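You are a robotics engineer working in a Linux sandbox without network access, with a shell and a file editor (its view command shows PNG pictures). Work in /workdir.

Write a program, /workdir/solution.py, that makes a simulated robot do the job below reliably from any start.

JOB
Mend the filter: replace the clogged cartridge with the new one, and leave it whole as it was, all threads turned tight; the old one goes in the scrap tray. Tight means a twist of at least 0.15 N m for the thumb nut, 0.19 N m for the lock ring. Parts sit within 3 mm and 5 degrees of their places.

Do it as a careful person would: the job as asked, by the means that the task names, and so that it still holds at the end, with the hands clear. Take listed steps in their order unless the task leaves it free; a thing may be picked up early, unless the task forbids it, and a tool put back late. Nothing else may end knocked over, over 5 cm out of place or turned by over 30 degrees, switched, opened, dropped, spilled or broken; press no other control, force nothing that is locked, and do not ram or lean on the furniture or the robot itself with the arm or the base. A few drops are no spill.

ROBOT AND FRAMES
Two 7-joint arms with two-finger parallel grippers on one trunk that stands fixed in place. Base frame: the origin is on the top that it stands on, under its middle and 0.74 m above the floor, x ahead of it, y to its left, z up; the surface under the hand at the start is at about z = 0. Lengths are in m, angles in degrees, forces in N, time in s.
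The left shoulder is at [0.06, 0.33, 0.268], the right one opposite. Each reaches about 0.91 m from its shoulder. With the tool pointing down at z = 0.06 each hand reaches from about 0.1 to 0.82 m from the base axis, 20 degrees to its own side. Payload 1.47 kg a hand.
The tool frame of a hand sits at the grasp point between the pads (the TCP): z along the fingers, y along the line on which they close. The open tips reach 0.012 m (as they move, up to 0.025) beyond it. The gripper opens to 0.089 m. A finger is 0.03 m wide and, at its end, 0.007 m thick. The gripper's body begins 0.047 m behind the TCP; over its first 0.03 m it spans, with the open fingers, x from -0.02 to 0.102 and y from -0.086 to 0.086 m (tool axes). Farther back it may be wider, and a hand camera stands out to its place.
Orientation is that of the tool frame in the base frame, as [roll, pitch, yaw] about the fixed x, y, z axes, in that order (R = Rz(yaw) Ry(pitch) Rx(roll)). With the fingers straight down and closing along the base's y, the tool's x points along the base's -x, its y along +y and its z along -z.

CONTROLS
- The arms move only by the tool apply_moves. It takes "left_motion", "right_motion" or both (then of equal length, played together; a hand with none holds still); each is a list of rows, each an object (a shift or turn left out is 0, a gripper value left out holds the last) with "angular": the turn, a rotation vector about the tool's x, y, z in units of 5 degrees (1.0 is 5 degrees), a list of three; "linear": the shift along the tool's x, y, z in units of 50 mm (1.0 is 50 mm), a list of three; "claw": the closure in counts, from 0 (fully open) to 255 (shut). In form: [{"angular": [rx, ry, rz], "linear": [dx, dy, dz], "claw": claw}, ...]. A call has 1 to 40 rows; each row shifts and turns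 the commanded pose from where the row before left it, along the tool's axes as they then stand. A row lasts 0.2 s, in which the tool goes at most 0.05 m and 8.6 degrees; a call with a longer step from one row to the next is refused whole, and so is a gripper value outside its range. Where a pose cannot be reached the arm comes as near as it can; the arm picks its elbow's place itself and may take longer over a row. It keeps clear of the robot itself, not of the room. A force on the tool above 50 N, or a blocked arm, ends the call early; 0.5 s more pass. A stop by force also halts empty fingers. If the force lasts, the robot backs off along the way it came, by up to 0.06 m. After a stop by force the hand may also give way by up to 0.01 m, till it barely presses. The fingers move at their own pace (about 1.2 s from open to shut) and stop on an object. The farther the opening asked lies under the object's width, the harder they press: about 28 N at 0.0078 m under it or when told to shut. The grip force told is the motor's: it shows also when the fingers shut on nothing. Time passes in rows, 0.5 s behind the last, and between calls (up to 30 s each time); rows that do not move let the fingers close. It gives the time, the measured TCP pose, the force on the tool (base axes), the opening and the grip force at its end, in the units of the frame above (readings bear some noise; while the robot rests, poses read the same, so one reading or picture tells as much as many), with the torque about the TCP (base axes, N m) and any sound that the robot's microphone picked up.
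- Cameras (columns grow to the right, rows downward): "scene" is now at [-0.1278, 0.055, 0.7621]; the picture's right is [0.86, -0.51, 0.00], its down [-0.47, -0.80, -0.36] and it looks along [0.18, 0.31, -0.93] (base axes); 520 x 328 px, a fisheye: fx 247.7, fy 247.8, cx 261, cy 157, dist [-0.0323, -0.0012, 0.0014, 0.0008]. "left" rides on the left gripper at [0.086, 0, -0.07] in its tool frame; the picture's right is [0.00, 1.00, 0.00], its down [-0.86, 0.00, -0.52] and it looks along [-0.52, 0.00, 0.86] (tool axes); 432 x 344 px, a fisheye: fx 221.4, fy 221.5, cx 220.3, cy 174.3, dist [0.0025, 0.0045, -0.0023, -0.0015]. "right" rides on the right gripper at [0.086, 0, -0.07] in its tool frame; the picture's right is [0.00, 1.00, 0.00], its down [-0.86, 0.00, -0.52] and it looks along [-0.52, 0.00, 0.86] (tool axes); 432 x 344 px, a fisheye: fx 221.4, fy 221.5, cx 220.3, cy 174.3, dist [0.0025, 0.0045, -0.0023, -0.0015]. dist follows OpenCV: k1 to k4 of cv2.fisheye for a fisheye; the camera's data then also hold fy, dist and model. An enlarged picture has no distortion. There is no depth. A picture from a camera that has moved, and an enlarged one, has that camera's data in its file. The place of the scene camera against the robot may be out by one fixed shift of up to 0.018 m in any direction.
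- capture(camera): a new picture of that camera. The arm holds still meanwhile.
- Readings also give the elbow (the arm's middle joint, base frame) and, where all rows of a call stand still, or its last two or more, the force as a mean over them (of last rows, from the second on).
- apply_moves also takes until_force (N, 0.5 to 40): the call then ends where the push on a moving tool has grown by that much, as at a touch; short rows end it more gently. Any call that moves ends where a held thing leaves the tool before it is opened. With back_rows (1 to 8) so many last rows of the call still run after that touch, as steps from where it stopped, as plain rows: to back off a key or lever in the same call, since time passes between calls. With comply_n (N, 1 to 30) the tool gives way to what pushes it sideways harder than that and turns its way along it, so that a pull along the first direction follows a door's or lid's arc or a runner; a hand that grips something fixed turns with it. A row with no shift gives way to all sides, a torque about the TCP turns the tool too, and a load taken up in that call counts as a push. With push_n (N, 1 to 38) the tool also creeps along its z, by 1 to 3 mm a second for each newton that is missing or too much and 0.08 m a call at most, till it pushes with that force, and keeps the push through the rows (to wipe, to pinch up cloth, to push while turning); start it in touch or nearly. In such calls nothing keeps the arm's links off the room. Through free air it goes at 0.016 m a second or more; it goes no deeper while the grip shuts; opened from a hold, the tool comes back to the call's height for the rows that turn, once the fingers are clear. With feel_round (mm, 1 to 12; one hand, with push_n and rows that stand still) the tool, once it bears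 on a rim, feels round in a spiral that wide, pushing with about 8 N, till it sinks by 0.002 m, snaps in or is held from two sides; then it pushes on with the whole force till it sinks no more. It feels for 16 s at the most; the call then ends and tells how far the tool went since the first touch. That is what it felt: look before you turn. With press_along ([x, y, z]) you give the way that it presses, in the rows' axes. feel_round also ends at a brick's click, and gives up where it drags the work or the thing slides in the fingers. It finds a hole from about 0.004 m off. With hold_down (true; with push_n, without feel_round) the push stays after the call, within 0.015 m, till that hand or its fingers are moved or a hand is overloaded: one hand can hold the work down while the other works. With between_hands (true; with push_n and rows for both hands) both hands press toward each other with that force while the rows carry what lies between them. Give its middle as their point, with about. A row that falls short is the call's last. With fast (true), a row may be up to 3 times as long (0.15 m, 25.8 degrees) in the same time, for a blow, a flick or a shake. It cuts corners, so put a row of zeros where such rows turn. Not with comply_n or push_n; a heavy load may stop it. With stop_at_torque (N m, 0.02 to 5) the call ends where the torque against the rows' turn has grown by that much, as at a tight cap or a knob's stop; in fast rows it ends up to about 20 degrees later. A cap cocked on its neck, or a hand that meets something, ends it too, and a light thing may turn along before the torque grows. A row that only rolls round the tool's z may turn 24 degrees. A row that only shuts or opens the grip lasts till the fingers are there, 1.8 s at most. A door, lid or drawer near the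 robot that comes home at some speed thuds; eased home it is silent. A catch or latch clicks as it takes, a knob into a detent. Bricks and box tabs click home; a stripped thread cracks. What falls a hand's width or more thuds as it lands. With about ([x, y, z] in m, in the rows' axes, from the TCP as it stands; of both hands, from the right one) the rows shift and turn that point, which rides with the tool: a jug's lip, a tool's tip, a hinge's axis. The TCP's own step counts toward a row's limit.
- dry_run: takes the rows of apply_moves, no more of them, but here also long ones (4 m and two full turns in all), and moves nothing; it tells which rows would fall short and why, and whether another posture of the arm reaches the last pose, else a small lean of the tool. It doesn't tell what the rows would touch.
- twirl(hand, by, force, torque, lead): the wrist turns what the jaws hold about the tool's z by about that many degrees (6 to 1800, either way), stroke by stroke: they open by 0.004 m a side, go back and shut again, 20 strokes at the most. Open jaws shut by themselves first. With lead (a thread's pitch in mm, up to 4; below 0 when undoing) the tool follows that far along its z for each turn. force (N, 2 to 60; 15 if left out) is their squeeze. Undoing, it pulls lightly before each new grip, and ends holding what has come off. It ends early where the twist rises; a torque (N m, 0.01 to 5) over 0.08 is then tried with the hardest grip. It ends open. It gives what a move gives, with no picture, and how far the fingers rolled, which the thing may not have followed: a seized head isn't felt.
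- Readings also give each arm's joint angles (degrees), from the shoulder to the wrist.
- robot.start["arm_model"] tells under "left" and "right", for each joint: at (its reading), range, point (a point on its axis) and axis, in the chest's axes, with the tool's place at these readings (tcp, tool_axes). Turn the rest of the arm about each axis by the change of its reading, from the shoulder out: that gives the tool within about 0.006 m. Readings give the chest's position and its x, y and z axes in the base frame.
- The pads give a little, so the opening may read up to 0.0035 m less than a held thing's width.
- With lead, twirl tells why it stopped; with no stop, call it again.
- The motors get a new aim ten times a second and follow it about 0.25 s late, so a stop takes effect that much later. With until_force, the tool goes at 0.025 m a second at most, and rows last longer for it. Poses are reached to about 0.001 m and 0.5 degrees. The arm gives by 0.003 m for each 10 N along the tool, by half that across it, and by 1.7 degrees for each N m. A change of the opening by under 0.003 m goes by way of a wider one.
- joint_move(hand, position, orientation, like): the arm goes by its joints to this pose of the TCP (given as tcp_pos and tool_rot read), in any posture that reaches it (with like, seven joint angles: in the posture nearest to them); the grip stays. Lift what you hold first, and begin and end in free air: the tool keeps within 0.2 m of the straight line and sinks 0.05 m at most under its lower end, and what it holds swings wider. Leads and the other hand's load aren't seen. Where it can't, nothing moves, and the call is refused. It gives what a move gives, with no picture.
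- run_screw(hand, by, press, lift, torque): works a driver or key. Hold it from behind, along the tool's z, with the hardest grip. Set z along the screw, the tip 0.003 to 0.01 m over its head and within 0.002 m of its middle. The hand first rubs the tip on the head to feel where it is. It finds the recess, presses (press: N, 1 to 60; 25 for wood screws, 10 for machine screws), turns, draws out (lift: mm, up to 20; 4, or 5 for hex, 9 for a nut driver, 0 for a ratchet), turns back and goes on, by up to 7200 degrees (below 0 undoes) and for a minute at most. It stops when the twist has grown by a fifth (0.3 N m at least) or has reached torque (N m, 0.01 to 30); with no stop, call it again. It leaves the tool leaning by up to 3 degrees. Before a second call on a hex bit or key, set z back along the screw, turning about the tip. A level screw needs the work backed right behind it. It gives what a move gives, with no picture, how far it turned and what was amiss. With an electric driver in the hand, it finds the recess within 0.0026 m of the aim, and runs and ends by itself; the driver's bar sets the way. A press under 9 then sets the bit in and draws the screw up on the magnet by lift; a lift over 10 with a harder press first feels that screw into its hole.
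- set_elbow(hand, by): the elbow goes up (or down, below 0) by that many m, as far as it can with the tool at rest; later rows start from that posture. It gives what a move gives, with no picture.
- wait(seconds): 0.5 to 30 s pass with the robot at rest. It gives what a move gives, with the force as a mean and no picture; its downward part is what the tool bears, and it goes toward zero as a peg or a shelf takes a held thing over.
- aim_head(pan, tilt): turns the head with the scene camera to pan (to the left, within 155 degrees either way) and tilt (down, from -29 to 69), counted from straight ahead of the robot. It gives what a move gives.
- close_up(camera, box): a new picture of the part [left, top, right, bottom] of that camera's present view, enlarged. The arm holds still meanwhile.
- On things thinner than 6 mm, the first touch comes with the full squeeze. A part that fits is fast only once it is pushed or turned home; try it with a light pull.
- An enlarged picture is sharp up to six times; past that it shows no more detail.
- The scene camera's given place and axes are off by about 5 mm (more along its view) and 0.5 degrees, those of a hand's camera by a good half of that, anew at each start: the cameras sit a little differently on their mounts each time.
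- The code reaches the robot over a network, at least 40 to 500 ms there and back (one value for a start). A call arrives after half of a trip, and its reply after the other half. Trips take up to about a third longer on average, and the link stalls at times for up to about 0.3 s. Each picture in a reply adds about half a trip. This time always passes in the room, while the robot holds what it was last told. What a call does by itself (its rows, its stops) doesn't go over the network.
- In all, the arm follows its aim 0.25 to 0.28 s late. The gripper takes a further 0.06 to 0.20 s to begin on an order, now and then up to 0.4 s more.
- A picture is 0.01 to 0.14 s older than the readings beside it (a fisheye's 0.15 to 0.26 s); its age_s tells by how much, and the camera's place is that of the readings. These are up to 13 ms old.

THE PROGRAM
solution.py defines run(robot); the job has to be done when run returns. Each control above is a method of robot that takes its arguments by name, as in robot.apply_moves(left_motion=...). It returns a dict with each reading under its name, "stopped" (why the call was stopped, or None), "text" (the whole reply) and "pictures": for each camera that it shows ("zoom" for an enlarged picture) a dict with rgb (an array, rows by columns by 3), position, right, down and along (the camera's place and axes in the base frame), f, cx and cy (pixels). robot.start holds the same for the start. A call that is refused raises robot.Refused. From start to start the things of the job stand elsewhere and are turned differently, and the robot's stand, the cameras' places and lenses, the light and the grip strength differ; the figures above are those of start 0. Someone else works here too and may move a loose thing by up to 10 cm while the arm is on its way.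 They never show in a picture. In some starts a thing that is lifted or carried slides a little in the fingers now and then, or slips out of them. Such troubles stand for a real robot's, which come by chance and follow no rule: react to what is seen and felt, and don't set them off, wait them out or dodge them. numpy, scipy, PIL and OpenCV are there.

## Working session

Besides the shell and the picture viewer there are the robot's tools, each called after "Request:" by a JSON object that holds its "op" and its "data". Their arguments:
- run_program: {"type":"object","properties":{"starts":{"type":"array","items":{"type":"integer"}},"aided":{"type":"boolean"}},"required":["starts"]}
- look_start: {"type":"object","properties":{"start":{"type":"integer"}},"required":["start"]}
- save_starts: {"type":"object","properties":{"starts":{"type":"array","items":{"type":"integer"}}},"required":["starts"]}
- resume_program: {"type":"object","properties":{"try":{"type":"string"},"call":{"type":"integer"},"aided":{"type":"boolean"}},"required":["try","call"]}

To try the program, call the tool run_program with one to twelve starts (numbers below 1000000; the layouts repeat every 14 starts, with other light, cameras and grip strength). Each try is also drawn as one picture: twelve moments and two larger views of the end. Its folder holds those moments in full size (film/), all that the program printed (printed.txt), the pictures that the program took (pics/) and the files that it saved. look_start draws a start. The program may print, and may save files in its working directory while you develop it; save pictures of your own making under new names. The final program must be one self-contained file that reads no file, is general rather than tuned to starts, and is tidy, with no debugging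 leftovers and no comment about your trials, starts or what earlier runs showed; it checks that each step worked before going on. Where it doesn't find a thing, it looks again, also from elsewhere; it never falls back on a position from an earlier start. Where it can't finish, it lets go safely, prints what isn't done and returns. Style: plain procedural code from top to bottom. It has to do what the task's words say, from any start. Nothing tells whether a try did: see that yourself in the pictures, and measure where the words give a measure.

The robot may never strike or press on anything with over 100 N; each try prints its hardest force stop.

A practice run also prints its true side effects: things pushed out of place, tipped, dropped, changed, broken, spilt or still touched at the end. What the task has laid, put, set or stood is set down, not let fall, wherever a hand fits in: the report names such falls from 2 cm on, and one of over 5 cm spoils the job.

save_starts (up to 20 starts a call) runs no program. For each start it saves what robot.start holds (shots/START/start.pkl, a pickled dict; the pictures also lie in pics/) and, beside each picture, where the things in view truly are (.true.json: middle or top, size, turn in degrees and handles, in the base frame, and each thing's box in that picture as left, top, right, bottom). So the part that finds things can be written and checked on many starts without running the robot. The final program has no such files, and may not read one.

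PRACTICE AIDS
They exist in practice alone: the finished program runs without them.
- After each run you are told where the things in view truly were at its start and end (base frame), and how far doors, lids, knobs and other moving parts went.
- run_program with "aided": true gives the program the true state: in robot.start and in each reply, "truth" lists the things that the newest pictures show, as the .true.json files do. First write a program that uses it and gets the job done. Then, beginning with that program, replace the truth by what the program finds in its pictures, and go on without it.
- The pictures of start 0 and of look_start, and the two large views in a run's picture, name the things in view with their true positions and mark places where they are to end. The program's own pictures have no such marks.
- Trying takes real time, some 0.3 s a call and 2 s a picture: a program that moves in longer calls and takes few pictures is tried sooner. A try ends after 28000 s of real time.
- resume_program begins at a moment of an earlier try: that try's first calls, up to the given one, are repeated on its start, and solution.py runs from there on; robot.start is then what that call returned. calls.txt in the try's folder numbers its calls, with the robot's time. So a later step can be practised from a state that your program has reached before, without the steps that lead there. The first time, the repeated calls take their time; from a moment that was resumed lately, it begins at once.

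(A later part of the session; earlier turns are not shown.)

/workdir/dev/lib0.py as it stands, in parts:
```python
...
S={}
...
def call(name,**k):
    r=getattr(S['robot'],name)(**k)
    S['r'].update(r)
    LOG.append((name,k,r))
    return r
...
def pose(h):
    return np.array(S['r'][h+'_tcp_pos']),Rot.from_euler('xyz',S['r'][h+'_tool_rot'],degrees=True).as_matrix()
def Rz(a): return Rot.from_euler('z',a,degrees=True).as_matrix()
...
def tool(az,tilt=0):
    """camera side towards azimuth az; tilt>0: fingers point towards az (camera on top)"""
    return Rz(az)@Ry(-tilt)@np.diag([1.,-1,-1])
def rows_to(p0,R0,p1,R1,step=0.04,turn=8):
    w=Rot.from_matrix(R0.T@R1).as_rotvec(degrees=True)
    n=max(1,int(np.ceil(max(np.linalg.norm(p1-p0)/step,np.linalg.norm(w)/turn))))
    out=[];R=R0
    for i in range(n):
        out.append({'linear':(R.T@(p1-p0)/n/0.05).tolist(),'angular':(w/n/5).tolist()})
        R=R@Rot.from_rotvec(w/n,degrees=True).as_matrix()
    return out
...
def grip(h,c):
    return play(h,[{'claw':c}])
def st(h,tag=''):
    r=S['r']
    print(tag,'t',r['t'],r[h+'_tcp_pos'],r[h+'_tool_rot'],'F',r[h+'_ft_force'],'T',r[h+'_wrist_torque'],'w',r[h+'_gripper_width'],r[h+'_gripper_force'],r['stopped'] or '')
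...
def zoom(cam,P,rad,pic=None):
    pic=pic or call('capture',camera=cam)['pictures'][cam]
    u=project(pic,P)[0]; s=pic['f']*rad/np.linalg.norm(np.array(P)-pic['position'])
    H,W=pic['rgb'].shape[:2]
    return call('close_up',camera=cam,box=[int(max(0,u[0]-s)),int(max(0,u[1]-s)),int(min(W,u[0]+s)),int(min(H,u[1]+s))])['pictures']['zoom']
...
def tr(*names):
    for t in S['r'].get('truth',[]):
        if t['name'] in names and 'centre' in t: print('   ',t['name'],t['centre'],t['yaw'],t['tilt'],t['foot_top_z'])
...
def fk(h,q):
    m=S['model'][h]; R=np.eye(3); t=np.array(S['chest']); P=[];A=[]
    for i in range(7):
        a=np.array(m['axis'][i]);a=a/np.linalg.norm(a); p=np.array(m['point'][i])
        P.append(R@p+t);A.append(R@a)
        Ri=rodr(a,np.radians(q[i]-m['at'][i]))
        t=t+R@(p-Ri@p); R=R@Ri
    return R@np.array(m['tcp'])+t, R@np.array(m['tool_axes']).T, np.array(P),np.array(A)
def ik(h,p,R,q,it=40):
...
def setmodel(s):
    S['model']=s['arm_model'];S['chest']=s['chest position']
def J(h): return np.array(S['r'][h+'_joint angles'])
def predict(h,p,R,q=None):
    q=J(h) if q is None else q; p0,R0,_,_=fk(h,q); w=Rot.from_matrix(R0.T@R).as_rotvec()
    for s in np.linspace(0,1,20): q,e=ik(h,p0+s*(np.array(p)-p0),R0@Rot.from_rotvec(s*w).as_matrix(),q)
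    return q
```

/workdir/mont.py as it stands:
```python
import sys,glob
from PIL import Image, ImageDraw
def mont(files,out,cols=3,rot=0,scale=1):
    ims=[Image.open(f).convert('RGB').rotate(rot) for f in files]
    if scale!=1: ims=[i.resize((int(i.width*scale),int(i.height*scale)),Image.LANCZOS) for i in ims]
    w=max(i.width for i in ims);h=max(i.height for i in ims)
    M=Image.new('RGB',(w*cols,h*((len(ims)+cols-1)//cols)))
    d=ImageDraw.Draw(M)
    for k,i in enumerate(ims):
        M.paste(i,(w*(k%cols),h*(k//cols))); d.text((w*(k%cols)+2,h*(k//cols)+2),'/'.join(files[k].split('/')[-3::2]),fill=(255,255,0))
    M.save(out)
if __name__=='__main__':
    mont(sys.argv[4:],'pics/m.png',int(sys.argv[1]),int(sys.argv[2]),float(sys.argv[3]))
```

View /workdir/pics/m.png

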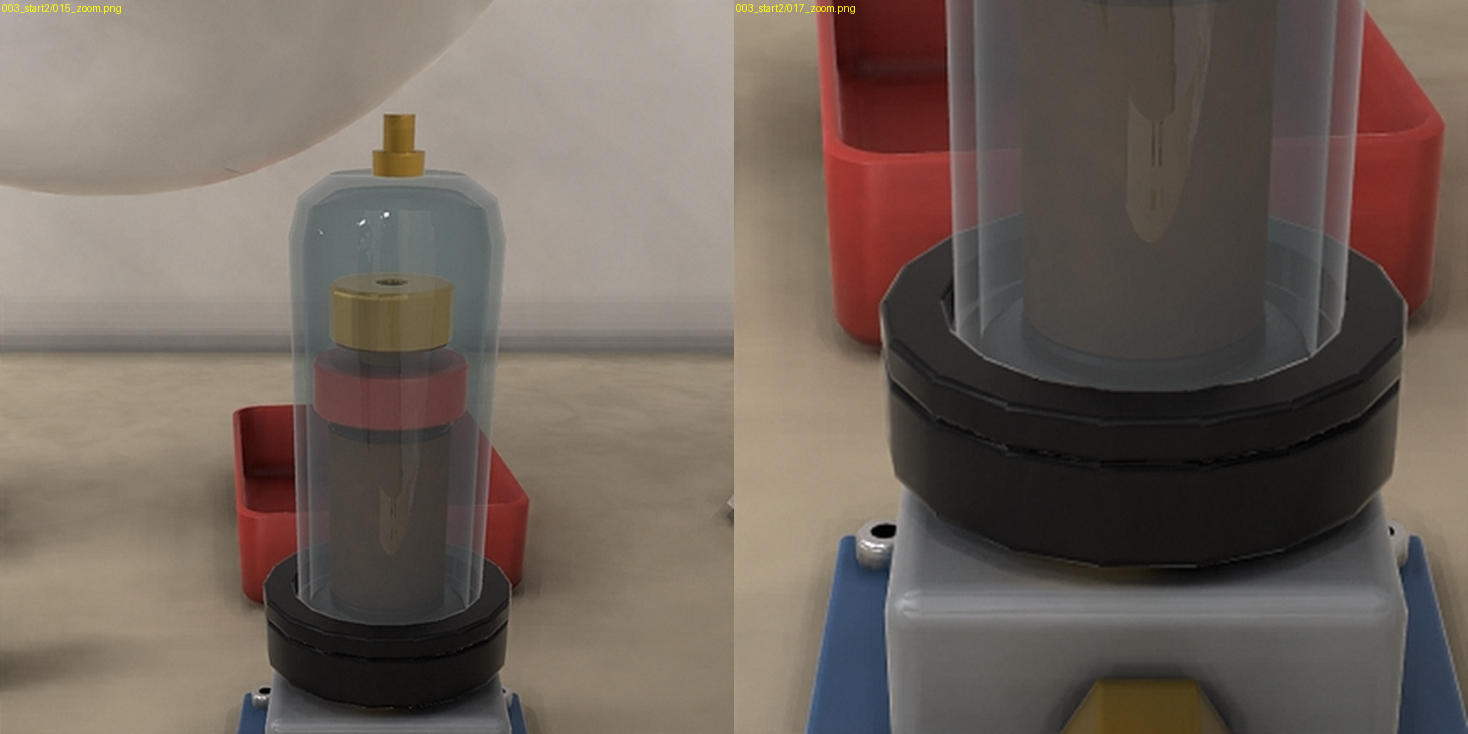

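```bash
cd /workdir; python3 - <<'E'
import pickle,sys
sys.path.insert(0,'dev')
from lib0 import *
L=pickle.load(open('runs/004_start2/log.pkl','rb'))
S['r']=pickle.load(open('shots/2/start.pkl','rb'))
C={h:pose(h) for h in('left','right')}
for n,k,r in L:
    S['r'].update(r)
    for h in C:
        if h+'_motion' in k:
            p,R=C[h]
            for row in k[h+'_motion']:
                p=p+R@np.array(row.get('linear',[0,0,0]))*.05; R=R@Rot.from_rotvec(np.array(row.get('angular',[0,0,0]))*5,degrees=True).as_matrix()
            C[h]=p,R
            pm,Rm=pose(h)
            print(h,((pm-p)*1000).round(1),Rot.from_matrix(Rm@R.T).as_rotvec(degrees=True).round(2))
            if 'out of reach' in r['text']: C[h]=pose(h); print('reset')
E
```

```text
right [ 1.2 -2.9 -0.1] [ 0.1 -0.2  0. ]
left [-0.5  1.3 -2. ] [-0.07  0.07  0.2 ]
left [-1.2  0.9 -0.4] [0.2 0.1 0.2]
left [1.  0.7 0.1] [-0.1  0.3  0.3]
left [ 0.1 -0.3  1.1] [ 0.1  0.1 -0.2]
left [-0.4  4.   2.9] [ 0.  -0.   0.2]
left [ -39.8 -147.2    4.6] [  0.08   0.08 -86.2 ]
reset
left [-0.2 -2.7 -1.2] [-0.3   0.29  0.  ]
left [ 0.2 -3.5 -1.5] [-0.2   0.19 -0.2 ]
left [-0.1 -3.4 -1.5] [-0.2   0.19 -0.2 ]
left [ 0.9 -3.2 -1.6] [-0.2   0.19 -0.2 ]
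left [ 0.8 -3.3 -2.7] [-0.2   0.19 -0.2 ]
left [ 0.5 -3.3 -2.7] [-0.2   0.19 -0.2 ]
left [ 1.7 -2.8 -2.5] [-0.2   0.19 -0.2 ]
left [ 1.1 -2.3 -2.6] [-0.2   0.19 -0.2 ]
left [ 1.3 -2.3 -2.7] [-0.2   0.19 -0.2 ]
left [ 1.  -3.4 -1.6] [-0.2   0.19 -0.2 ]
left [ 1.2 -3.4 -1.7] [-0.2   0.19 -0.2 ]
left [ 0.1 -2.5 -1.6] [-0.2   0.19 -0.2 ]
left [-0.2 -3.4 -1.8] [-0.2   0.19 -0.2 ]
right [-0.3 -0.2 -1.1] [0.1 0.2 0. ]
right [-1.2  0.8 -0.2] [ 0.    0.1  -0.05]
right [-0.  -0.9 -0.2] [-0.   -0.02 -0.28]
left [-0.1 -3.3 -1.8] [-0.2   0.19 -0.2 ]
```

```bash
cd /workdir; cat > dev/feas.py <<'E'
import pickle,sys
sys.path.insert(0,'dev')
from lib0 import *
s=pickle.load(open('shots/2/start.pkl','rb')); S['r']=s; setmodel(s)
for F in [(0.277,0.26),(0.277,0.16),(0.277,0.11),(0.238,0.059),(0.168,-0.012)]:
  for h,sg in (('left',1),('right',-1)):
    d=np.array(F)-[0.06,0.33*sg]; az=np.degrees(np.arctan2(d[1],d[0]))
    q0,e=ik(h,np.r_[F,0.25],tool(az),[-sg*az,-20,0,130,0,70,0])
    print(F,h,'dist',np.hypot(*d).round(3),'az',az.round(),'vertical',predict(h,np.r_[F,0.11],tool(az),q0).round())
    if np.hypot(*d)<0.3: continue
    for tilt in (50,):
        q=predict(h,np.r_[F,0.066],tool(az,tilt),q0)
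        for da in (0,15,30,45,60):
            q=predict(h,np.r_[F,0.066],tool(az+da,tilt),q); p,R,P,A=fk(h,q)
            print('    ',tilt,da,q.round(),'err',np.linalg.norm(p-np.r_[F,0.066]).round(3),'elbow',P[3].round(2),'wrist',P[4].round(2))
E
python3 dev/feas.py
```

```text
(0.277, 0.26) left dist 0.228 az -18.0 vertical [ 18. -42.   0. 173.   0.  50.   0.]
(0.277, 0.26) right dist 0.629 az 70.0 vertical [70. 37.  0. 84.  0. 59.  0.]
     50 0 [ 70.  37.  -0. 126.  -0. -33.   0.] err 0.0 elbow [ 0.13 -0.13  0.47] wrist [0.19 0.04 0.17]
     50 15 [ 49.  39.  12. 123. -30. -30.   3.] err 0.0 elbow [ 0.2  -0.15  0.46] wrist [0.26 0.02 0.17]
     50 30 [ 19.  52.  39. 113. -68. -14.   9.] err 0.0 elbow [ 0.29 -0.21  0.42] wrist [0.33 0.03 0.17]
     50 45 [ -2.  78.  69. 110. -63.  18. -28.] err 0.0 elbow [ 0.35 -0.29  0.31] wrist [0.34 0.03 0.17]
     50 60 [ -2.  88.  77. 102. -53.  38. -52.] err 0.0 elbow [ 0.35 -0.29  0.27] wrist [0.37 0.05 0.19]
(0.277, 0.16) left dist 0.276 az -38.0 vertical [ 38. -28.   0. 165.   0.  44.   0.]
(0.277, 0.16) right dist 0.536 az 66.0 vertical [ 66.  20.  -0. 111.  -0.  49.   0.]
     50 0 [ 66.  29.  -0. 146.  -0. -44.   0.] err 0.0 elbow [ 0.14 -0.16  0.5 ] wrist [ 0.18 -0.06  0.17]
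     50 15 [ 51.  30.   3. 142. -30. -43.   3.] err 0.0 elbow [ 0.18 -0.18  0.5 ] wrist [ 0.24 -0.08  0.17]
     50 30 [ 38.  34.   7. 132. -63. -39.  14.] err 0.0 elbow [ 0.22 -0.2   0.48] wrist [ 0.32 -0.07  0.17]
     50 45 [ 35.  41.   6. 114. -96. -43.  34.] err 0.0 elbow [ 0.25 -0.19  0.45] wrist [ 0.4  -0.04  0.18]
     50 60 [  40.   50.    1.   95. -114.  -55.   45.] err 0.0 elbow [ 0.26 -0.16  0.42] wrist [0.45 0.01 0.18]
(0.277, 0.11) left dist 0.309 az -45.0 vertical [ 45. -20.   0. 159.   0.  42.   0.]
     50 0 [ 45.  30.   0. 181.   0. -83.   0.] err 0.016 elbow [0.19 0.19 0.5 ] wrist [0.12 0.27 0.16]
     50 15 [ 53.  28.  17. 181.  35. -77.  11.] err 0.0 elbow [0.16 0.18 0.5 ] wrist [0.08 0.24 0.17]
     50 30 [ 60.  26.  27. 173.  64. -67.  13.] err 0.0 elbow [0.13 0.17 0.51] wrist [0.05 0.19 0.17]
     50 45 [ 61.  28.  31. 162.  86. -64.   6.] err 0.0 elbow [0.12 0.16 0.51] wrist [0.04 0.12 0.17]
     50 60 [ 60.  32.  31. 149. 101. -66.   1.] err 0.0 elbow [0.13 0.15 0.49] wrist [0.05 0.05 0.17]
(0.277, 0.11) right dist 0.491 az 64.0 vertical [ 64.  13.  -0. 122.  -0.  45.   0.]
     50 0 [ 64.  26.  -0. 154.  -0. -50.   0.] err 0.0 elbow [ 0.14 -0.17  0.51] wrist [ 0.17 -0.1   0.17]
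     50 15 [ 51.  27.  -1. 151. -30. -48.   2.] err 0.0 elbow [ 0.17 -0.19  0.51] wrist [ 0.23 -0.12  0.17]
     50 30 [ 40.  30.   0. 142. -60. -45.   9.] err 0.0 elbow [ 0.21 -0.21  0.49] wrist [ 0.3  -0.13  0.17]
     50 45 [ 36.  36.  -0. 126. -89. -47.  24.] err 0.0 elbow [ 0.23 -0.2   0.47] wrist [ 0.38 -0.1   0.17]
     50 60 [  39.   44.   -4.  109. -108.  -56.   34.] err 0.0 elbow [ 0.25 -0.18  0.44] wrist [ 0.44 -0.06  0.18]
(0.238, 0.059) left dist 0.324 az -57.0 vertical [ 57. -17.   0. 156.   0.  41.   0.]
     50 0 [ 57.  27.   0. 181.   0. -78.   0.] err 0.001 elbow [0.16 0.18 0.5 ] wrist [0.11 0.26 0.17]
     50 15 [ 68.  25.  12. 179.  33. -73.  11.] err 0.0 elbow [0.11 0.17 0.51] wrist [0.07 0.23 0.17]
     50 30 [ 76.  24.  20. 171.  63. -63.  11.] err 0.0 elbow [0.08 0.17 0.52] wrist [0.03 0.18 0.17]
     50 45 [ 78.  27.  23. 159.  85. -60.   4.] err 0.0 elbow [0.08 0.16 0.51] wrist [0.01 0.11 0.17]
     50 60 [ 77.  31.  24. 146. 102. -63.  -3.] err 0.0 elbow [0.08 0.14 0.49] wrist [0.   0.04 0.17]
(0.238, 0.059) right dist 0.428 az 65.0 vertical [ 65.   2.  -0. 136.  -0.  42.   0.]
     50 0 [ 65.  23.   0. 165.   0. -59.  -0.] err 0.0 elbow [ 0.13 -0.18  0.52] wrist [ 0.14 -0.16  0.17]
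     50 15 [ 54.  24.  -4. 163. -30. -56.  -2.] err 0.0 elbow [ 0.16 -0.2   0.52] wrist [ 0.2  -0.18  0.17]
     50 30 [ 44.  26.  -7. 154. -59. -52.   2.] err 0.0 elbow [ 0.19 -0.21  0.51] wrist [ 0.26 -0.18  0.17]
     50 45 [ 41.  31.  -8. 140. -84. -53.  12.] err 0.0 elbow [ 0.21 -0.21  0.49] wrist [ 0.34 -0.16  0.17]
     50 60 [  42.   37.  -10.  125. -103.  -58.   21.] err 0.0 elbow [ 0.23 -0.19  0.47] wrist [ 0.4  -0.12  0.17]
(0.168, -0.012) left dist 0.359 az -72.0 vertical [ 72. -10.   0. 149.   0.  41.   0.]
     50 0 [ 72.  24.   0. 176.   0. -70.   0.] err 0.0 elbow [0.11 0.17 0.51] wrist [0.1  0.21 0.17]
     50 15 [ 84.  23.   9. 174.  31. -66.   8.] err 0.0 elbow [0.07 0.17 0.52] wrist [0.05 0.19 0.17]
     50 30 [ 92.  24.  15. 166.  60. -60.   6.] err 0.0 elbow [0.04 0.17 0.52] wrist [-0.    0.15  0.17]
     50 45 [ 95.  27.  17. 154.  84. -58.  -1.] err 0.0 elbow [0.03 0.15 0.51] wrist [-0.04  0.1   0.17]
     50 60 [ 94.  32.  18. 140. 102. -61.  -9.] err 0.0 elbow [0.03 0.13 0.49] wrist [-0.07  0.03  0.17]
(0.168, -0.012) right dist 0.336 az 71.0 vertical [ 71. -15.  -0. 154.  -0.  41.   0.]
     50 0 [ 71.  26.   0. 180.   0. -75.  -0.] err 0.0 elbow [ 0.12 -0.16  0.51] wrist [ 0.09 -0.24  0.17]
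     50 15 [ 59.  24. -11. 177. -32. -70. -10.] err 0.0 elbow [ 0.15 -0.19  0.51] wrist [ 0.14 -0.25  0.17]
     50 30 [ 52.  24. -18. 170. -62. -62. -10.] err 0.0 elbow [ 0.18 -0.21  0.52] wrist [ 0.2  -0.25  0.17]
     50 45 [ 49.  27. -21. 157. -85. -59.  -2.] err 0.0 elbow [ 0.19 -0.21  0.51] wrist [ 0.27 -0.23  0.17]
     50 60 [  50.   31.  -22.  144. -102.  -62.    5.] err 0.0 elbow [ 0.2  -0.19  0.49] wrist [ 0.33 -0.19  0.17]
```

```bash
cd /workdir; cat >> dev/lib0.py <<'E'
def init(robot):
    S['robot']=robot; S['r']=dict(robot.start); S['t0']=time.time()
    if 'left_tcp_pos' not in S['r']: call('wait',seconds=0.5)
    if 'arm_model' in robot.start: setmodel(S['r'])
    S['cmd']={h:pose(h) for h in ('left','right')}
def notes(r):
    return [l for l in r['text'].split('\n') if not l.startswith(('left_','right_','chest','t:','head pan','left joints','right joints'))]
def play(h,rows,**k):
    for i in range(0,len(rows),40):
        r=call('apply_moves',**{h+'_motion':rows[i:i+40]},**k)
        p,R=S['cmd'][h]
        for row in rows[i:i+40]:
            p=p+R@np.array(row.get('linear',[0,0,0]))*.05; R=R@Rot.from_rotvec(np.array(row.get('angular',[0,0,0]))*5,degrees=True).as_matrix()
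        S['cmd'][h]=p,R
        if notes(r): print('  !',notes(r))
        if r['stopped'] or 'out of reach' in r['text'] or 'push_n' in k or 'comply_n' in k:
            S['cmd'][h]=pose(h); break
    return r
def path(h,wps,step=0.04,turn=8,claw=None,**k):
    p0,R0=S['cmd'][h]; rows=[]
    for p,R in wps:
        p=p0 if p is None else np.array(p,float); R=R0 if R is None else R
        rows+=rows_to(p0,R0,p,R,step,turn); p0,R0=p,R
    if claw is not None: rows[0]['claw']=claw
    return play(h,rows,**k)
def go(h,p=None,R=None,**k): return path(h,[(p,R)],**k)
def rel(h,d,**k): return go(h,S['cmd'][h][0]+d,**k)
def cl(w): return int(round(np.clip((0.089-w)/0.089*255,0,255)))
def wait(h,tag='',s=0.5): call('wait',seconds=s); st(h,tag)
def side(F,az,z,tilt=55,back=0.005): return np.r_[F[:2],z]-Rz(az)@[back,0,0],tool(az,tilt)
E
cat > dev/e3.py <<'E'
def main(robot):
    F=np.array([0.2773,0.16,0]); h='right'
    go(h,[0.25,0.0,0.3],tool(120))
    go(h,*side(F,36,0.2,30,0.12))
    go(h,*side(F,36,0.09,55,0.07),claw=cl(0.075)); st(h); print(J(h))
    zoom(h,F+[0,0,0.05],0.05)
    z=0.069
    go(h,*side(F,36,z),step=0.015); wait(h,'at')
    zoom(h,F+[0,0,0.05],0.06)
    for i in range(16):
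        grip(h,cl(0.049)); wait(h,'grip')
        path(h,[side(F,a,z) for a in range(41,97,5)]); wait(h,'turned')
        rel(h,[0,0,0.002]); wait(h,'pull')
        call('capture',camera=h); tr('lock ring','filter bowl')
        rel(h,[0,0,-0.002]); 
        grip(h,cl(0.070))
        path(h,[side(F,a,z) for a in np.linspace(96,36,9)[1:]])
    print(J(h))
E
cat dev/lib0.py dev/e3.py > solution.py
```

```text
(no output)
```

Request:
{"op": "run_program", "data": {"starts": [2], "aided": true}}

```text
start 2: the program ran to its end; ended at 158 s after 169 calls; force stops 0; side effects: none; picture: runs/005_start2/film.png
truly, at the start (base frame, m): cartridge middle [0.144, 0.222, 0.022], turned -176.0 degrees; baffle disc middle [0.277, 0.16, 0.106], turned -90.0 degrees; filter bowl middle [0.277, 0.16, 0.104], turned -90.0 degrees; thumb nut middle [0.277, 0.16, 0.118], turned -90.0 degrees; lock ring middle [0.277, 0.16, 0.053], turned -90.0 degrees; clogged cartridge middle [0.277, 0.16, 0.079], turned -90.0 degrees; scrap tray top [0.273, 0.338, 0.004], turned 97.0 degrees; filter leaflet middle [0.538, 0.159, 0.133], turned -85.0 degrees; scrap tray middle [0.273, 0.338, 0.018], turned 97.0 degrees
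truly, at the end (base frame, m): cartridge middle [0.144, 0.222, 0.022], turned -176.0 degrees; baffle disc middle [0.277, 0.16, 0.106], turned -90.0 degrees; filter bowl middle [0.277, 0.16, 0.104], turned -90.0 degrees; thumb nut middle [0.277, 0.16, 0.118], turned -90.0 degrees; lock ring middle [0.277, 0.16, 0.053], turned -90.0 degrees; clogged cartridge middle [0.277, 0.16, 0.079], turned -90.0 degrees; scrap tray top [0.273, 0.338, 0.004], turned 97.0 degrees; scrap tray middle [0.273, 0.338, 0.018], turned 97.0 degrees; filter leaflet middle [0.538, 0.159, 0.133], turned -85.0 degrees; round locating stop middle [0.259, -0.26, 0.014], turned -90.0 degrees
1]
  ! ["right hand out of reach, approached as far as the arm can: row 1 (row 1: the arm would meet the robot's body; short by 0.005 m and 7.0 degrees)"]
grip t 132.4 [0.2422, 0.1359, 0.0825] [179.9, -55.1, 37.5] F [-0.4, -0.2, -0.4] T [-0.01, 0.02, -0.03] w 0.049 0.0 
  ! ["right hand out of reach, approached as far as the arm can: row 1 (row 1: the arm would meet the robot's body; short by 0.039 m and 4.0 degrees)"]
turned t 134.3 [0.2422, 0.1359, 0.0825] [179.9, -55.1, 37.5] F [0.2, -0.1, 0.6] T [0.01, 0.01, -0.02] w 0.049 0.2 
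pull t 136.2 [0.2431, 0.1355, 0.0843] [179.9, -55.1, 37.5] F [0.0, 0.2, 0.1] T [0.03, 0.01, -0.04] w 0.049 0.2 
    filter bowl [0.277, 0.16, 0.104] -90.0 0 [0.052, 0.155]
    lock ring [0.277, 0.16, 0.053] -90.0 0 [0.044, 0.061]
  ! ["right hand out of reach, approached as far as the arm can: row 1 (row 1: the arm would meet the robot's body; short by 0.006 m and 7.0 degrees)"]
grip t 141.5 [0.2436, 0.1358, 0.0823] [179.8, -55.1, 37.5] F [0.8, -0.4, 1.2] T [0.0, -0.04, 0.0] w 0.0487 0.0 
  ! ["right hand out of reach, approached as far as the arm can: row 1 (row 1: the arm would meet the robot's body; short by 0.038 m and 4.0 degrees)"]
turned t 143.4 [0.2436, 0.1358, 0.0823] [179.8, -55.1, 37.5] F [-0.1, -0.2, 0.0] T [-0.04, 0.01, 0.01] w 0.0487 0.1 
pull t 145.3 [0.2441, 0.1367, 0.0843] [179.8, -55.1, 37.5] F [0.8, 0.0, 0.8] T [0.02, 0.0, -0.01] w 0.0487 0.1 
    filter bowl [0.277, 0.16, 0.104] -90.0 0 [0.052, 0.155]
    lock ring [0.277, 0.16, 0.053] -90.0 0 [0.044, 0.061]
  ! ["right hand out of reach, approached as far as the arm can: row 1 (row 1: the arm would meet the robot's body; short by 0.005 m and 7.0 degrees)"]
grip t 150.8 [0.2432, 0.1375, 0.0832] [179.8, -55.2, 37.5] F [0.1, -0.6, -0.2] T [0.02, -0.01, 0.04] w 0.0489 0.0 
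  ! ["right hand out of reach, approached as far as the arm can: row 1 (row 1: the arm would meet the robot's body; short by 0.04 m and 4.0 degrees)"]
turned t 152.8 [0.2432, 0.1375, 0.0832] [179.8, -55.2, 37.5] F [0.3, 0.7, 0.1] T [-0.01, 0.0, -0.01] w 0.0489 0.0 
pull t 154.7 [0.2432, 0.1374, 0.0846] [179.8, -55.1, 37.5] F [0.4, 0.5, 0.4] T [0.02, 0.02, -0.03] w 0.0489 0.0 
    filter bowl [0.277, 0.16, 0.104] -90.0 0 [0.052, 0.155]
    lock ring [0.277, 0.16, 0.053] -90.0 0 [0.044, 0.061]
  ! ["right hand out of reach, approached as far as the arm can: row 1 (row 1: the arm would meet the robot's body; short by 0.006 m and 7.0 degrees)"]
[-29.4 -53.4 113.7 150.1   8.7 -23.3  61.8]
real 104
```

```bash
cd /workdir; head -n 8 runs/005_start2/printed.txt | cut -c1-230; python3 - <<'E'
import pickle,sys
sys.path.insert(0,'dev')
from lib0 import *
L=pickle.load(open('runs/005_start2/log.pkl','rb'))
for n,k,r in L[:8]: print(n,r.get('right_joint angles'),r.get('right_tcp_pos'),'truth' in r)
E
```

```text
 t 6.7 [0.2175, 0.1218, 0.0905] [180.0, -55.0, 35.8] F [-1.7, 0.2, -0.2] T [0.0, 0.01, -0.02] w 0.0748 0.0 
[-20.5 -51.9 112.8 153.2  19.7 -18.5  56.2]
  ! ["right hand out of reach, approached as far as the arm can: row 3 (row 3: the arm would meet the robot's body; short by 0.012 m and 0.0 degrees)"]
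at t 9.3 [0.2431, 0.1361, 0.0807] [179.8, -55.1, 36.0] F [0.7, -0.4, -0.5] T [0.01, -0.01, -0.01] w 0.0748 0.0 
grip t 12.1 [0.2431, 0.1361, 0.0807] [179.8, -55.1, 36.0] F [-0.5, 1.2, -1.3] T [0.01, 0.01, -0.01] w 0.0485 0.1 
  ! ["right hand out of reach, approached as far as the arm can: row 1 (row 1: the arm would meet the robot's body; short by 0.038 m and 5.0 degrees)"]
turned t 14.0 [0.2431, 0.1361, 0.0807] [179.8, -55.1, 36.0] F [-0.6, -0.2, 0.7] T [-0.02, -0.02, -0.01] w 0.0485 0.0 
pull t 15.9 [0.2426, 0.137, 0.083] [179.8, -55.1, 36.0] F [0.4, 0.2, 0.0] T [-0.02, 0.0, 0.01] w 0.0485 0.0 
apply_moves [38.5, -20.4, 18.1, 124.6, 6.4, 74.7, -65.8] [0.2517, -0.001, 0.2989] True
apply_moves [18.7, -33.8, 62.7, 147.8, 17.9, 27.9, 32.7] [0.1801, 0.0899, 0.1999] True
apply_moves [-20.5, -51.9, 112.8, 153.2, 19.7, -18.5, 56.2] [0.2175, 0.1218, 0.0905] True
capture None None True
close_up None None True
apply_moves [-29.8, -52.7, 116.3, 149.4, 16.7, -22.0, 56.0] [0.243, 0.1361, 0.0809] True
wait [-29.9, -52.7, 116.4, 149.4, 16.7, -22.0, 56.0] [0.2431, 0.1361, 0.0807] True
capture None None True
```

```bash
cd /workdir; cat >> dev/lib0.py <<'E'
def jm(h,p,R,like):
    r=call('joint_move',hand=h,position=list(map(float,p)),orientation=Rot.from_matrix(R).as_euler('xyz',degrees=True).tolist(),like=list(map(float,like)))
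    S['cmd'][h]=(np.array(p,float),R) if not r['stopped'] else pose(h)
    print('jm',np.round(like),J(h).round(),notes(r)); st(h)
E
cat > dev/e3.py <<'E'
def main(robot):
    F=np.array([0.2773,0.16,0]); h='right'
    p,R=side(F,66,0.2,55,0.07)
    q,e=ik(h,p,R,[66,10,0,146,0,-30,0]); jm(h,p,R,q)
    go(h,*side(F,66,0.09,55,0.06),claw=cl(0.075)); st(h); print(J(h))
    zoom(h,F+[0,0,0.05],0.05)
    z=0.069
    go(h,*side(F,66,z),step=0.015); wait(h,'at')
    zoom(h,F+[0,0,0.05],0.06)
    path(h,[side(F,a,z) for a in np.linspace(66,36,5)[1:]])
    for i in range(16):
        grip(h,cl(0.049)); wait(h,'grip')
        if S['r']['right_gripper_width']<0.052: break
        path(h,[side(F,a,z) for a in range(41,97,5)]); wait(h,'turned')
        rel(h,[0,0,0.002]); wait(h,'pull')
        call('capture',camera=h); tr('lock ring','filter bowl')
        rel(h,[0,0,-0.002]); 
        grip(h,cl(0.070))
        path(h,[side(F,a,z) for a in np.linspace(96,36,9)[1:]])
    print(J(h))
E
cat dev/lib0.py dev/e3.py > solution.py
```

```text
(no output)
```

Request:
{"op": "run_program", "data": {"starts": [2], "aided": true}}

```text
start 2: the program ran to its end; ended at 234 s after 169 calls; force stops 0; side effects: none; picture: runs/006_start2/film.png
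truly, at the start (base frame, m): cartridge middle [0.144, 0.222, 0.022], turned -176.0 degrees; baffle disc middle [0.277, 0.16, 0.106], turned -90.0 degrees; filter bowl middle [0.277, 0.16, 0.104], turned -90.0 degrees; thumb nut middle [0.277, 0.16, 0.118], turned -90.0 degrees; lock ring middle [0.277, 0.16, 0.053], turned -90.0 degrees; clogged cartridge middle [0.277, 0.16, 0.079], turned -90.0 degrees; scrap tray top [0.273, 0.338, 0.004], turned 97.0 degrees; filter leaflet middle [0.538, 0.159, 0.133], turned -85.0 degrees; scrap tray middle [0.273, 0.338, 0.018], turned 97.0 degrees
truly, at the end (base frame, m): cartridge middle [0.144, 0.222, 0.022], turned -176.0 degrees; baffle disc middle [0.277, 0.16, 0.106], turned -90.0 degrees; filter bowl middle [0.277, 0.16, 0.104], turned -90.0 degrees; thumb nut middle [0.277, 0.16, 0.118], turned -90.0 degrees; lock ring middle [0.277, 0.16, 0.057], turned -78.0 degrees; clogged cartridge middle [0.277, 0.16, 0.079], turned -90.0 degrees; scrap tray top [0.273, 0.338, 0.004], turned 97.0 degrees; scrap tray middle [0.273, 0.338, 0.018], turned 97.0 degrees; filter leaflet middle [0.538, 0.159, 0.133], turned -85.0 degrees; round locating stop middle [0.259, -0.26, 0.014], turned -90.0 degrees
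 0.104] -90.0 0 [0.052, 0.155]
    lock ring [0.277, 0.16, 0.056] -168.0 0 [0.048, 0.065]
grip t 167.6 [0.2657, 0.1516, 0.0692] [179.2, -55.1, 37.1] F [3.4, -4.3, 1.1] T [-0.19, -0.2, -0.09] w 0.0567 27.4 
turned t 171.7 [0.2784, 0.1472, 0.0696] [179.2, -54.6, 96.3] F [10.5, -11.6, 2.9] T [-0.09, -0.13, -0.16] w 0.0567 27.9 
pull t 173.6 [0.2784, 0.1472, 0.0697] [179.2, -54.4, 96.3] F [11.4, -10.3, -1.3] T [-0.11, -0.21, -0.17] w 0.0567 27.3 
    filter bowl [0.277, 0.16, 0.104] -90.0 0 [0.052, 0.155]
    lock ring [0.277, 0.16, 0.057] -126.0 0 [0.048, 0.065]
grip t 181.4 [0.2655, 0.1515, 0.0691] [179.9, -55.0, 36.5] F [2.9, -8.2, 2.7] T [0.01, -0.06, -0.12] w 0.057 27.6 
turned t 185.6 [0.2785, 0.1459, 0.0695] [179.9, -54.8, 95.7] F [11.8, -12.6, 3.0] T [-0.06, 0.02, -0.15] w 0.057 26.9 
pull t 187.5 [0.2785, 0.1459, 0.0695] [-179.8, -54.7, 95.5] F [12.9, -11.6, -1.2] T [-0.03, 0.04, -0.14] w 0.057 27.4 
    filter bowl [0.277, 0.16, 0.104] -90.0 0 [0.052, 0.155]
    lock ring [0.277, 0.16, 0.057] -90.0 0 [0.048, 0.065]
grip t 195.4 [0.2661, 0.1519, 0.0691] [179.1, -55.2, 37.1] F [4.2, -6.1, 3.6] T [0.03, -0.17, -0.11] w 0.0565 27.4 
turned t 199.5 [0.2782, 0.1466, 0.0697] [178.9, -54.8, 96.4] F [13.3, -10.2, 1.6] T [0.02, -0.36, -0.18] w 0.0565 27.7 
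pull t 201.4 [0.2782, 0.1467, 0.0697] [179.0, -54.7, 96.3] F [12.7, -8.6, -2.9] T [0.08, -0.43, -0.22] w 0.0565 27.7 
    filter bowl [0.277, 0.16, 0.104] -90.0 0 [0.052, 0.155]
    lock ring [0.277, 0.16, 0.057] -61.0 0 [0.048, 0.065]
grip t 209.2 [0.2637, 0.1503, 0.0695] [179.6, -54.9, 36.9] F [4.0, -5.7, 1.7] T [-0.07, -0.11, -0.08] w 0.057 27.6 
turned t 213.3 [0.2784, 0.1448, 0.07] [179.6, -54.6, 95.7] F [12.8, -14.0, 0.6] T [-0.16, 0.09, -0.22] w 0.057 26.6 
pull t 215.2 [0.2784, 0.1448, 0.0701] [179.5, -54.6, 95.8] F [14.0, -11.1, -1.5] T [-0.14, 0.11, -0.23] w 0.057 26.9 
    filter bowl [0.277, 0.16, 0.104] -90.0 0 [0.052, 0.155]
    lock ring [0.277, 0.16, 0.057] -44.0 0 [0.048, 0.066]
grip t 223.2 [0.2629, 0.1491, 0.0695] [179.8, -55.0, 36.7] F [2.7, -8.1, 1.8] T [0.0, -0.1, -0.09] w 0.0569 27.3 
turned t 227.4 [0.2787, 0.1436, 0.0696] [179.6, -54.6, 95.7] F [13.6, -16.5, 3.5] T [-0.01, 0.07, -0.31] w 0.0569 27.3 
pull t 229.5 [0.2787, 0.1437, 0.0696] [179.9, -54.5, 95.5] F [13.7, -14.2, 0.7] T [-0.1, 0.06, -0.23] w 0.0569 27.3 
    filter bowl [0.277, 0.16, 0.104] -90.0 0 [0.052, 0.155]
    lock ring [0.277, 0.16, 0.057] -29.0 0 [0.049, 0.066]
[ 84.3  35.9   6.3 134.8  58.7 -52.6 -12. ]
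real 245
```

```bash
cd /workdir; head -n 21 runs/006_start2/printed.txt | grep -v bowl | cut -c1-230; grep 'lock ring' runs/006_start2/printed.txt | awk '{printf "%s %s %s; ", $6,$8,$9}'; cat > dev/track.py <<'E'
import pickle,sys
sys.path.insert(0,'dev')
from lib0 import *
L=pickle.load(open(sys.argv[1]+'/log.pkl','rb'))
C={}
for n,k,r in L[:int(sys.argv[2])]:
    S.setdefault('r',{}).update(r)
    if n=='joint_move': C[k['hand']]=np.array(k['position']),Rot.from_euler('xyz',k['orientation'],degrees=True).as_matrix()
    for h in C:
        if h+'_motion' in k:
            p,R=C[h]
            for row in k[h+'_motion']:
                p=p+R@np.array(row.get('linear',[0,0,0]))*.05; R=R@Rot.from_rotvec(np.array(row.get('angular',[0,0,0]))*5,degrees=True).as_matrix()
            C[h]=p,R
            pm,Rm=pose(h)
            print(len(k[h+'_motion']),((pm-p)*1000).round(1),Rot.from_matrix(Rm@R.T).as_rotvec(degrees=True).round(2),r[h+'_ft_force'])
E
python3 dev/track.py runs/006_start2 40; python3 mont.py 3 0 1 runs/006_start2/pics/*zoom.png runs/006_start2/film/11*
```

```text
jm [ 66.  -7.   0. 164.   0. -32.  -0.] [ 69.  -7.  -3. 164.   1. -32.  -1.] []
 t 3.5 [0.2486, 0.096, 0.1997] [-179.9, -55.0, 66.1] F [-0.1, 0.9, 0.4] T [-0.01, 0.0, 0.01] w 0.0888 0.0 
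 t 4.7 [0.2546, 0.1026, 0.0901] [-179.9, -55.0, 66.2] F [0.0, 0.3, -0.2] T [-0.01, 0.03, 0.02] w 0.0746 0.1 
[ 67.3  23.9  -2.2 158.7  -1.5 -57.6   1. ]
at t 7.5 [0.2735, 0.1551, 0.0687] [-180.0, -55.0, 66.2] F [-0.4, 0.2, 0.2] T [-0.04, -0.01, -0.03] w 0.0746 0.1 
grip t 12.2 [0.2725, 0.1568, 0.0696] [180.0, -54.9, 36.0] F [1.5, -1.9, 0.8] T [-0.02, -0.01, 0.01] w 0.0565 27.0 
turned t 16.3 [0.2776, 0.1546, 0.0698] [180.0, -54.8, 96.0] F [1.9, -2.4, 2.9] T [-0.06, -0.02, -0.07] w 0.0565 27.1 
pull t 18.3 [0.2776, 0.1546, 0.0698] [180.0, -54.8, 95.9] F [0.6, -0.7, -4.2] T [0.02, -0.04, 0.03] w 0.0565 27.3 
    lock ring [0.277, 0.16, 0.053] -30.0 0 [0.045, 0.062]
grip t 25.9 [0.2726, 0.1569, 0.0691] [179.9, -54.8, 35.9] F [-0.1, -3.5, 0.6] T [0.0, 0.02, 0.0] w 0.0563 27.3 
turned t 30.0 [0.2775, 0.1543, 0.0697] [-180.0, -54.9, 96.3] F [6.3, -0.3, 1.3] T [-0.1, 0.0, -0.02] w 0.0563 27.8 
pull t 31.9 [0.2775, 0.1544, 0.0697] [179.9, -54.8, 96.3] F [4.5, -1.9, 0.6] T [0.18, 0.18, 0.01] w 0.0563 27.3 
    lock ring [0.277, 0.16, 0.053] 30.0 0 [0.045, 0.062]
grip t 40.1 [0.2718, 0.1562, 0.0694] [179.8, -55.2, 36.2] F [2.0, -1.6, -0.1] T [-0.05, 0.04, -0.01] w 0.0569 26.6 
turned t 44.2 [0.2776, 0.1539, 0.0698] [179.9, -55.0, 96.3] F [4.8, -3.5, 3.1] T [-0.15, -0.06, -0.09] w 0.0569 27.8 
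pull t 46.2 [0.2776, 0.1539, 0.0698] [179.8, -54.8, 96.3] F [6.3, -2.8, -0.5] T [-0.23, -0.15, -0.1] w 0.0569 26.8 
    lock ring [0.277, 0.16, 0.054] 91.0 0 [0.045, 0.062]
grip t 54.6 [0.2716, 0.1561, 0.0689] [-179.9, -54.9, 36.0] F [0.2, -3.8, 2.4] T [0.09, 0.22, 0.0] w 0.057 27.2 
-30.0 [0.045, 0.062]; 30.0 [0.045, 0.062]; 91.0 [0.045, 0.062]; 151.0 [0.046, 0.063]; -148.0 [0.046, 0.063]; -88.0 [0.046, 0.063]; -28.0 [0.047, 0.064]; 30.0 [0.047, 0.064]; 89.0 [0.047, 0.064]; 134.0 [0.047, 0.065]; -168.0 [0.048, 0.065]; -126.0 [0.048, 0.065]; -90.0 [0.048, 0.065]; -61.0 [0.048, 0.065]; -44.0 [0.048, 0.066]; -29.0 [0.049, 0.066]; 3 [ 1.7 -2.6  0.1] [0.02 0.05 0.28] [0.0, 0.3, -0.2]
4 [-1.5 -0.4 -0.8] [-0.09  0.04  0.2 ] [0.0, 0.7, -0.7]
4 [-1.6  1.4  1.1] [0.17 0.25 0.31] [0.0, -0.4, 0.5]
1 [-0.8 -0.3  0.6] [-0.06  0.08 -0.  ] [2.5, -1.7, 1.1]
12 [-0.2 -0.4  0.8] [-0.2  -0.02 -0.  ] [1.3, -2.2, 2.3]
1 [-0.2 -0.4 -1.2] [-0.2  -0.02 -0.1 ] [2.0, 0.2, -2.2]
1 [-0.2 -0.4  0.8] [-0.2  -0.02 -0.1 ] [2.3, -2.3, 0.0]
1 [-0.5  0.3  1.1] [-0.09 -0.07  0.02] [-0.3, 0.0, -0.3]
8 [-1.6  0.6  0.1] [-0.06  0.08  0.  ] [-1.2, 0.6, -0.5]
1 [-0.7 -0.2  0.1] [-0.16  0.13 -0.18] [0.1, -3.6, 1.9]
12 [-0.3 -0.7  0.7] [-0.1  -0.01  0.2 ] [5.3, -0.7, 2.0]
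1 [-0.3 -0.6 -1.3] [-0.19 -0.08  0.22] [5.4, -1.7, 0.8]
1 [-0.3 -0.6  0.7] [-0.09 -0.07  0.32] [5.2, -0.7, 1.9]
1 [-0.3 -0.6  0.6] [-0.19 -0.08  0.32] [0.4, 0.4, -0.2]
8 [-1.9 -0.5  0.2] [0.17 0.25 0.21] [0.4, 0.5, -0.7]
1 [-1.5 -0.9  0.4] [-0.03 -0.15  0.04] [0.6, -3.3, 2.3]
12 [-0.2 -1.1  0.8] [ 0.01 -0.06  0.12] [4.6, -3.9, 3.4]
1 [-0.2 -1.1 -1.2] [-0.19 -0.14  0.14] [5.1, -3.4, 0.4]
1 [-0.2 -1.1  0.8] [-0.19 -0.14  0.04] [7.0, -3.7, 1.4]
1 [-0.2 -1.1  0.8] [ 0.01 -0.11  0.34] [-0.3, -0.9, -0.4]
8 [-2.7  0.7 -0.3] [0.22 0.28 0.49] [0.8, 0.0, 0.0]
1 [-1.7 -1.  -0.1] [-0.06  0.08  0.  ] [-1.0, -3.2, 0.4]
```

View /workdir/pics/m.png

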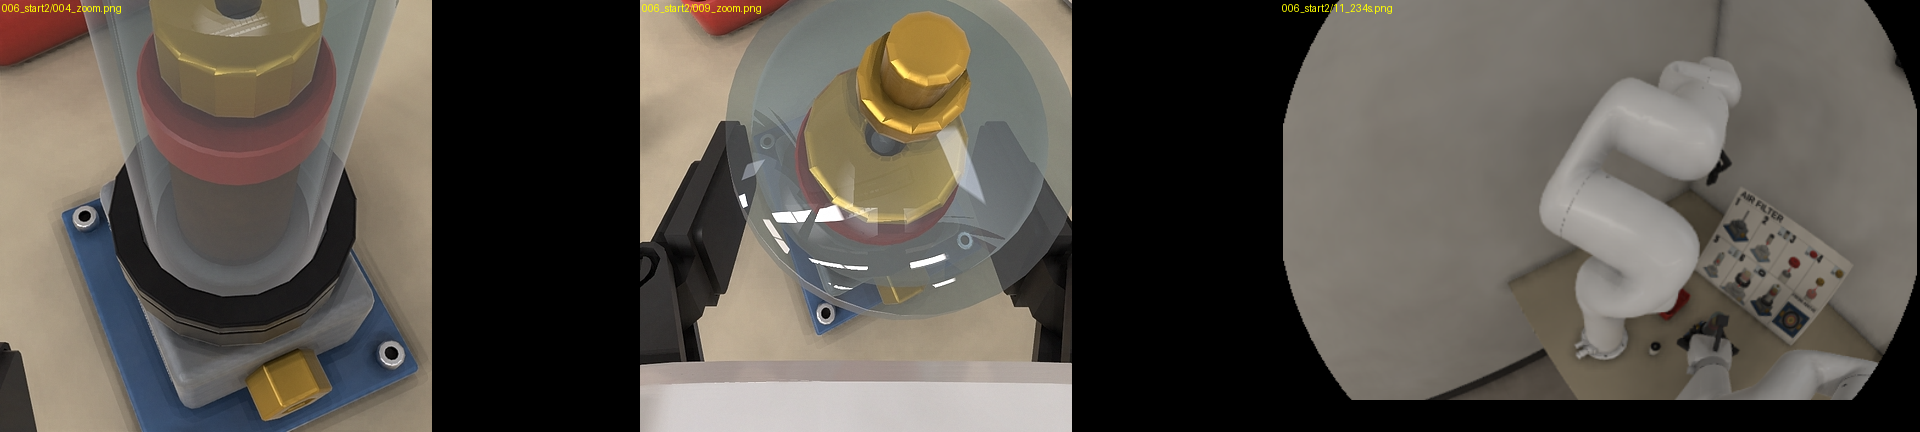

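```bash
cd /workdir; cat >> dev/lib0.py <<'E'
def sync(h,g=0.6):
    p,R=pose(h); f=R.T@np.array(S['r'][h+'_ft_force']); p=p-R@(f*[0.00015,0.00015,0.0003])
    pc,Rc=S['cmd'][h]
    S['cmd'][h]=pc+g*(p-pc),Rc@Rot.from_rotvec(g*Rot.from_matrix(Rc.T@R).as_rotvec()).as_matrix()
E
cat > dev/e3.py <<'E'
def main(robot):
    F=np.array([0.2773,0.16,0]); h='right'
    p,R=side(F,66,0.2,55,0.07)
    q,e=ik(h,p,R,[66,10,0,146,0,-30,0]); jm(h,p,R,q)
    go(h,*side(F,66,0.09,55,0.06),claw=cl(0.075)); sync(h)
    z=0.068
    go(h,*side(F,66,z),step=0.015); sync(h)
    path(h,[side(F,a,z) for a in np.linspace(66,21,7)[1:]]); sync(h)
    for i in range(20):
        go(h,*side(F,21,z))
        grip(h,cl(0.049)); st(h,'grip'); sync(h)
        if S['r']['right_gripper_width']<0.052: break
        z+=0.0005
        path(h,[side(F,a,z) for a in np.linspace(21,111,13)[1:]]); st(h,'turned'); sync(h)
        z0=pose(h)[0][2]
        rel(h,[0,0,0.003]); st(h,'pull'); tr('lock ring')
        if pose(h)[0][2]-z0>0.0015: break
        rel(h,[0,0,-0.003]); 
        grip(h,cl(0.068))
        path(h,[side(F,a,z) for a in np.linspace(111,21,13)[1:]]); sync(h)
    print(J(h))
    rel(h,[0,0,0.005],until_force=8); wait(h,'up'); tr('lock ring','filter bowl')
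    rel(h,[0,0,-0.012],step=0.002,until_force=3); wait(h,'down'); tr('lock ring','filter bowl')
    grip(h,cl(0.075)); tr('lock ring','filter bowl')
    path(h,[side(F,a,z) for a in np.linspace(111,66,7)[1:]]+[side(F,66,0.1,55,0.07),side(F,66,0.2,55,0.08),side(F,66,0.25,20,0.22)]); sync(h); print(J(h))
    tr('lock ring','filter bowl')
E
cat dev/lib0.py dev/e3.py > solution.py
```

```text
(no output)
```

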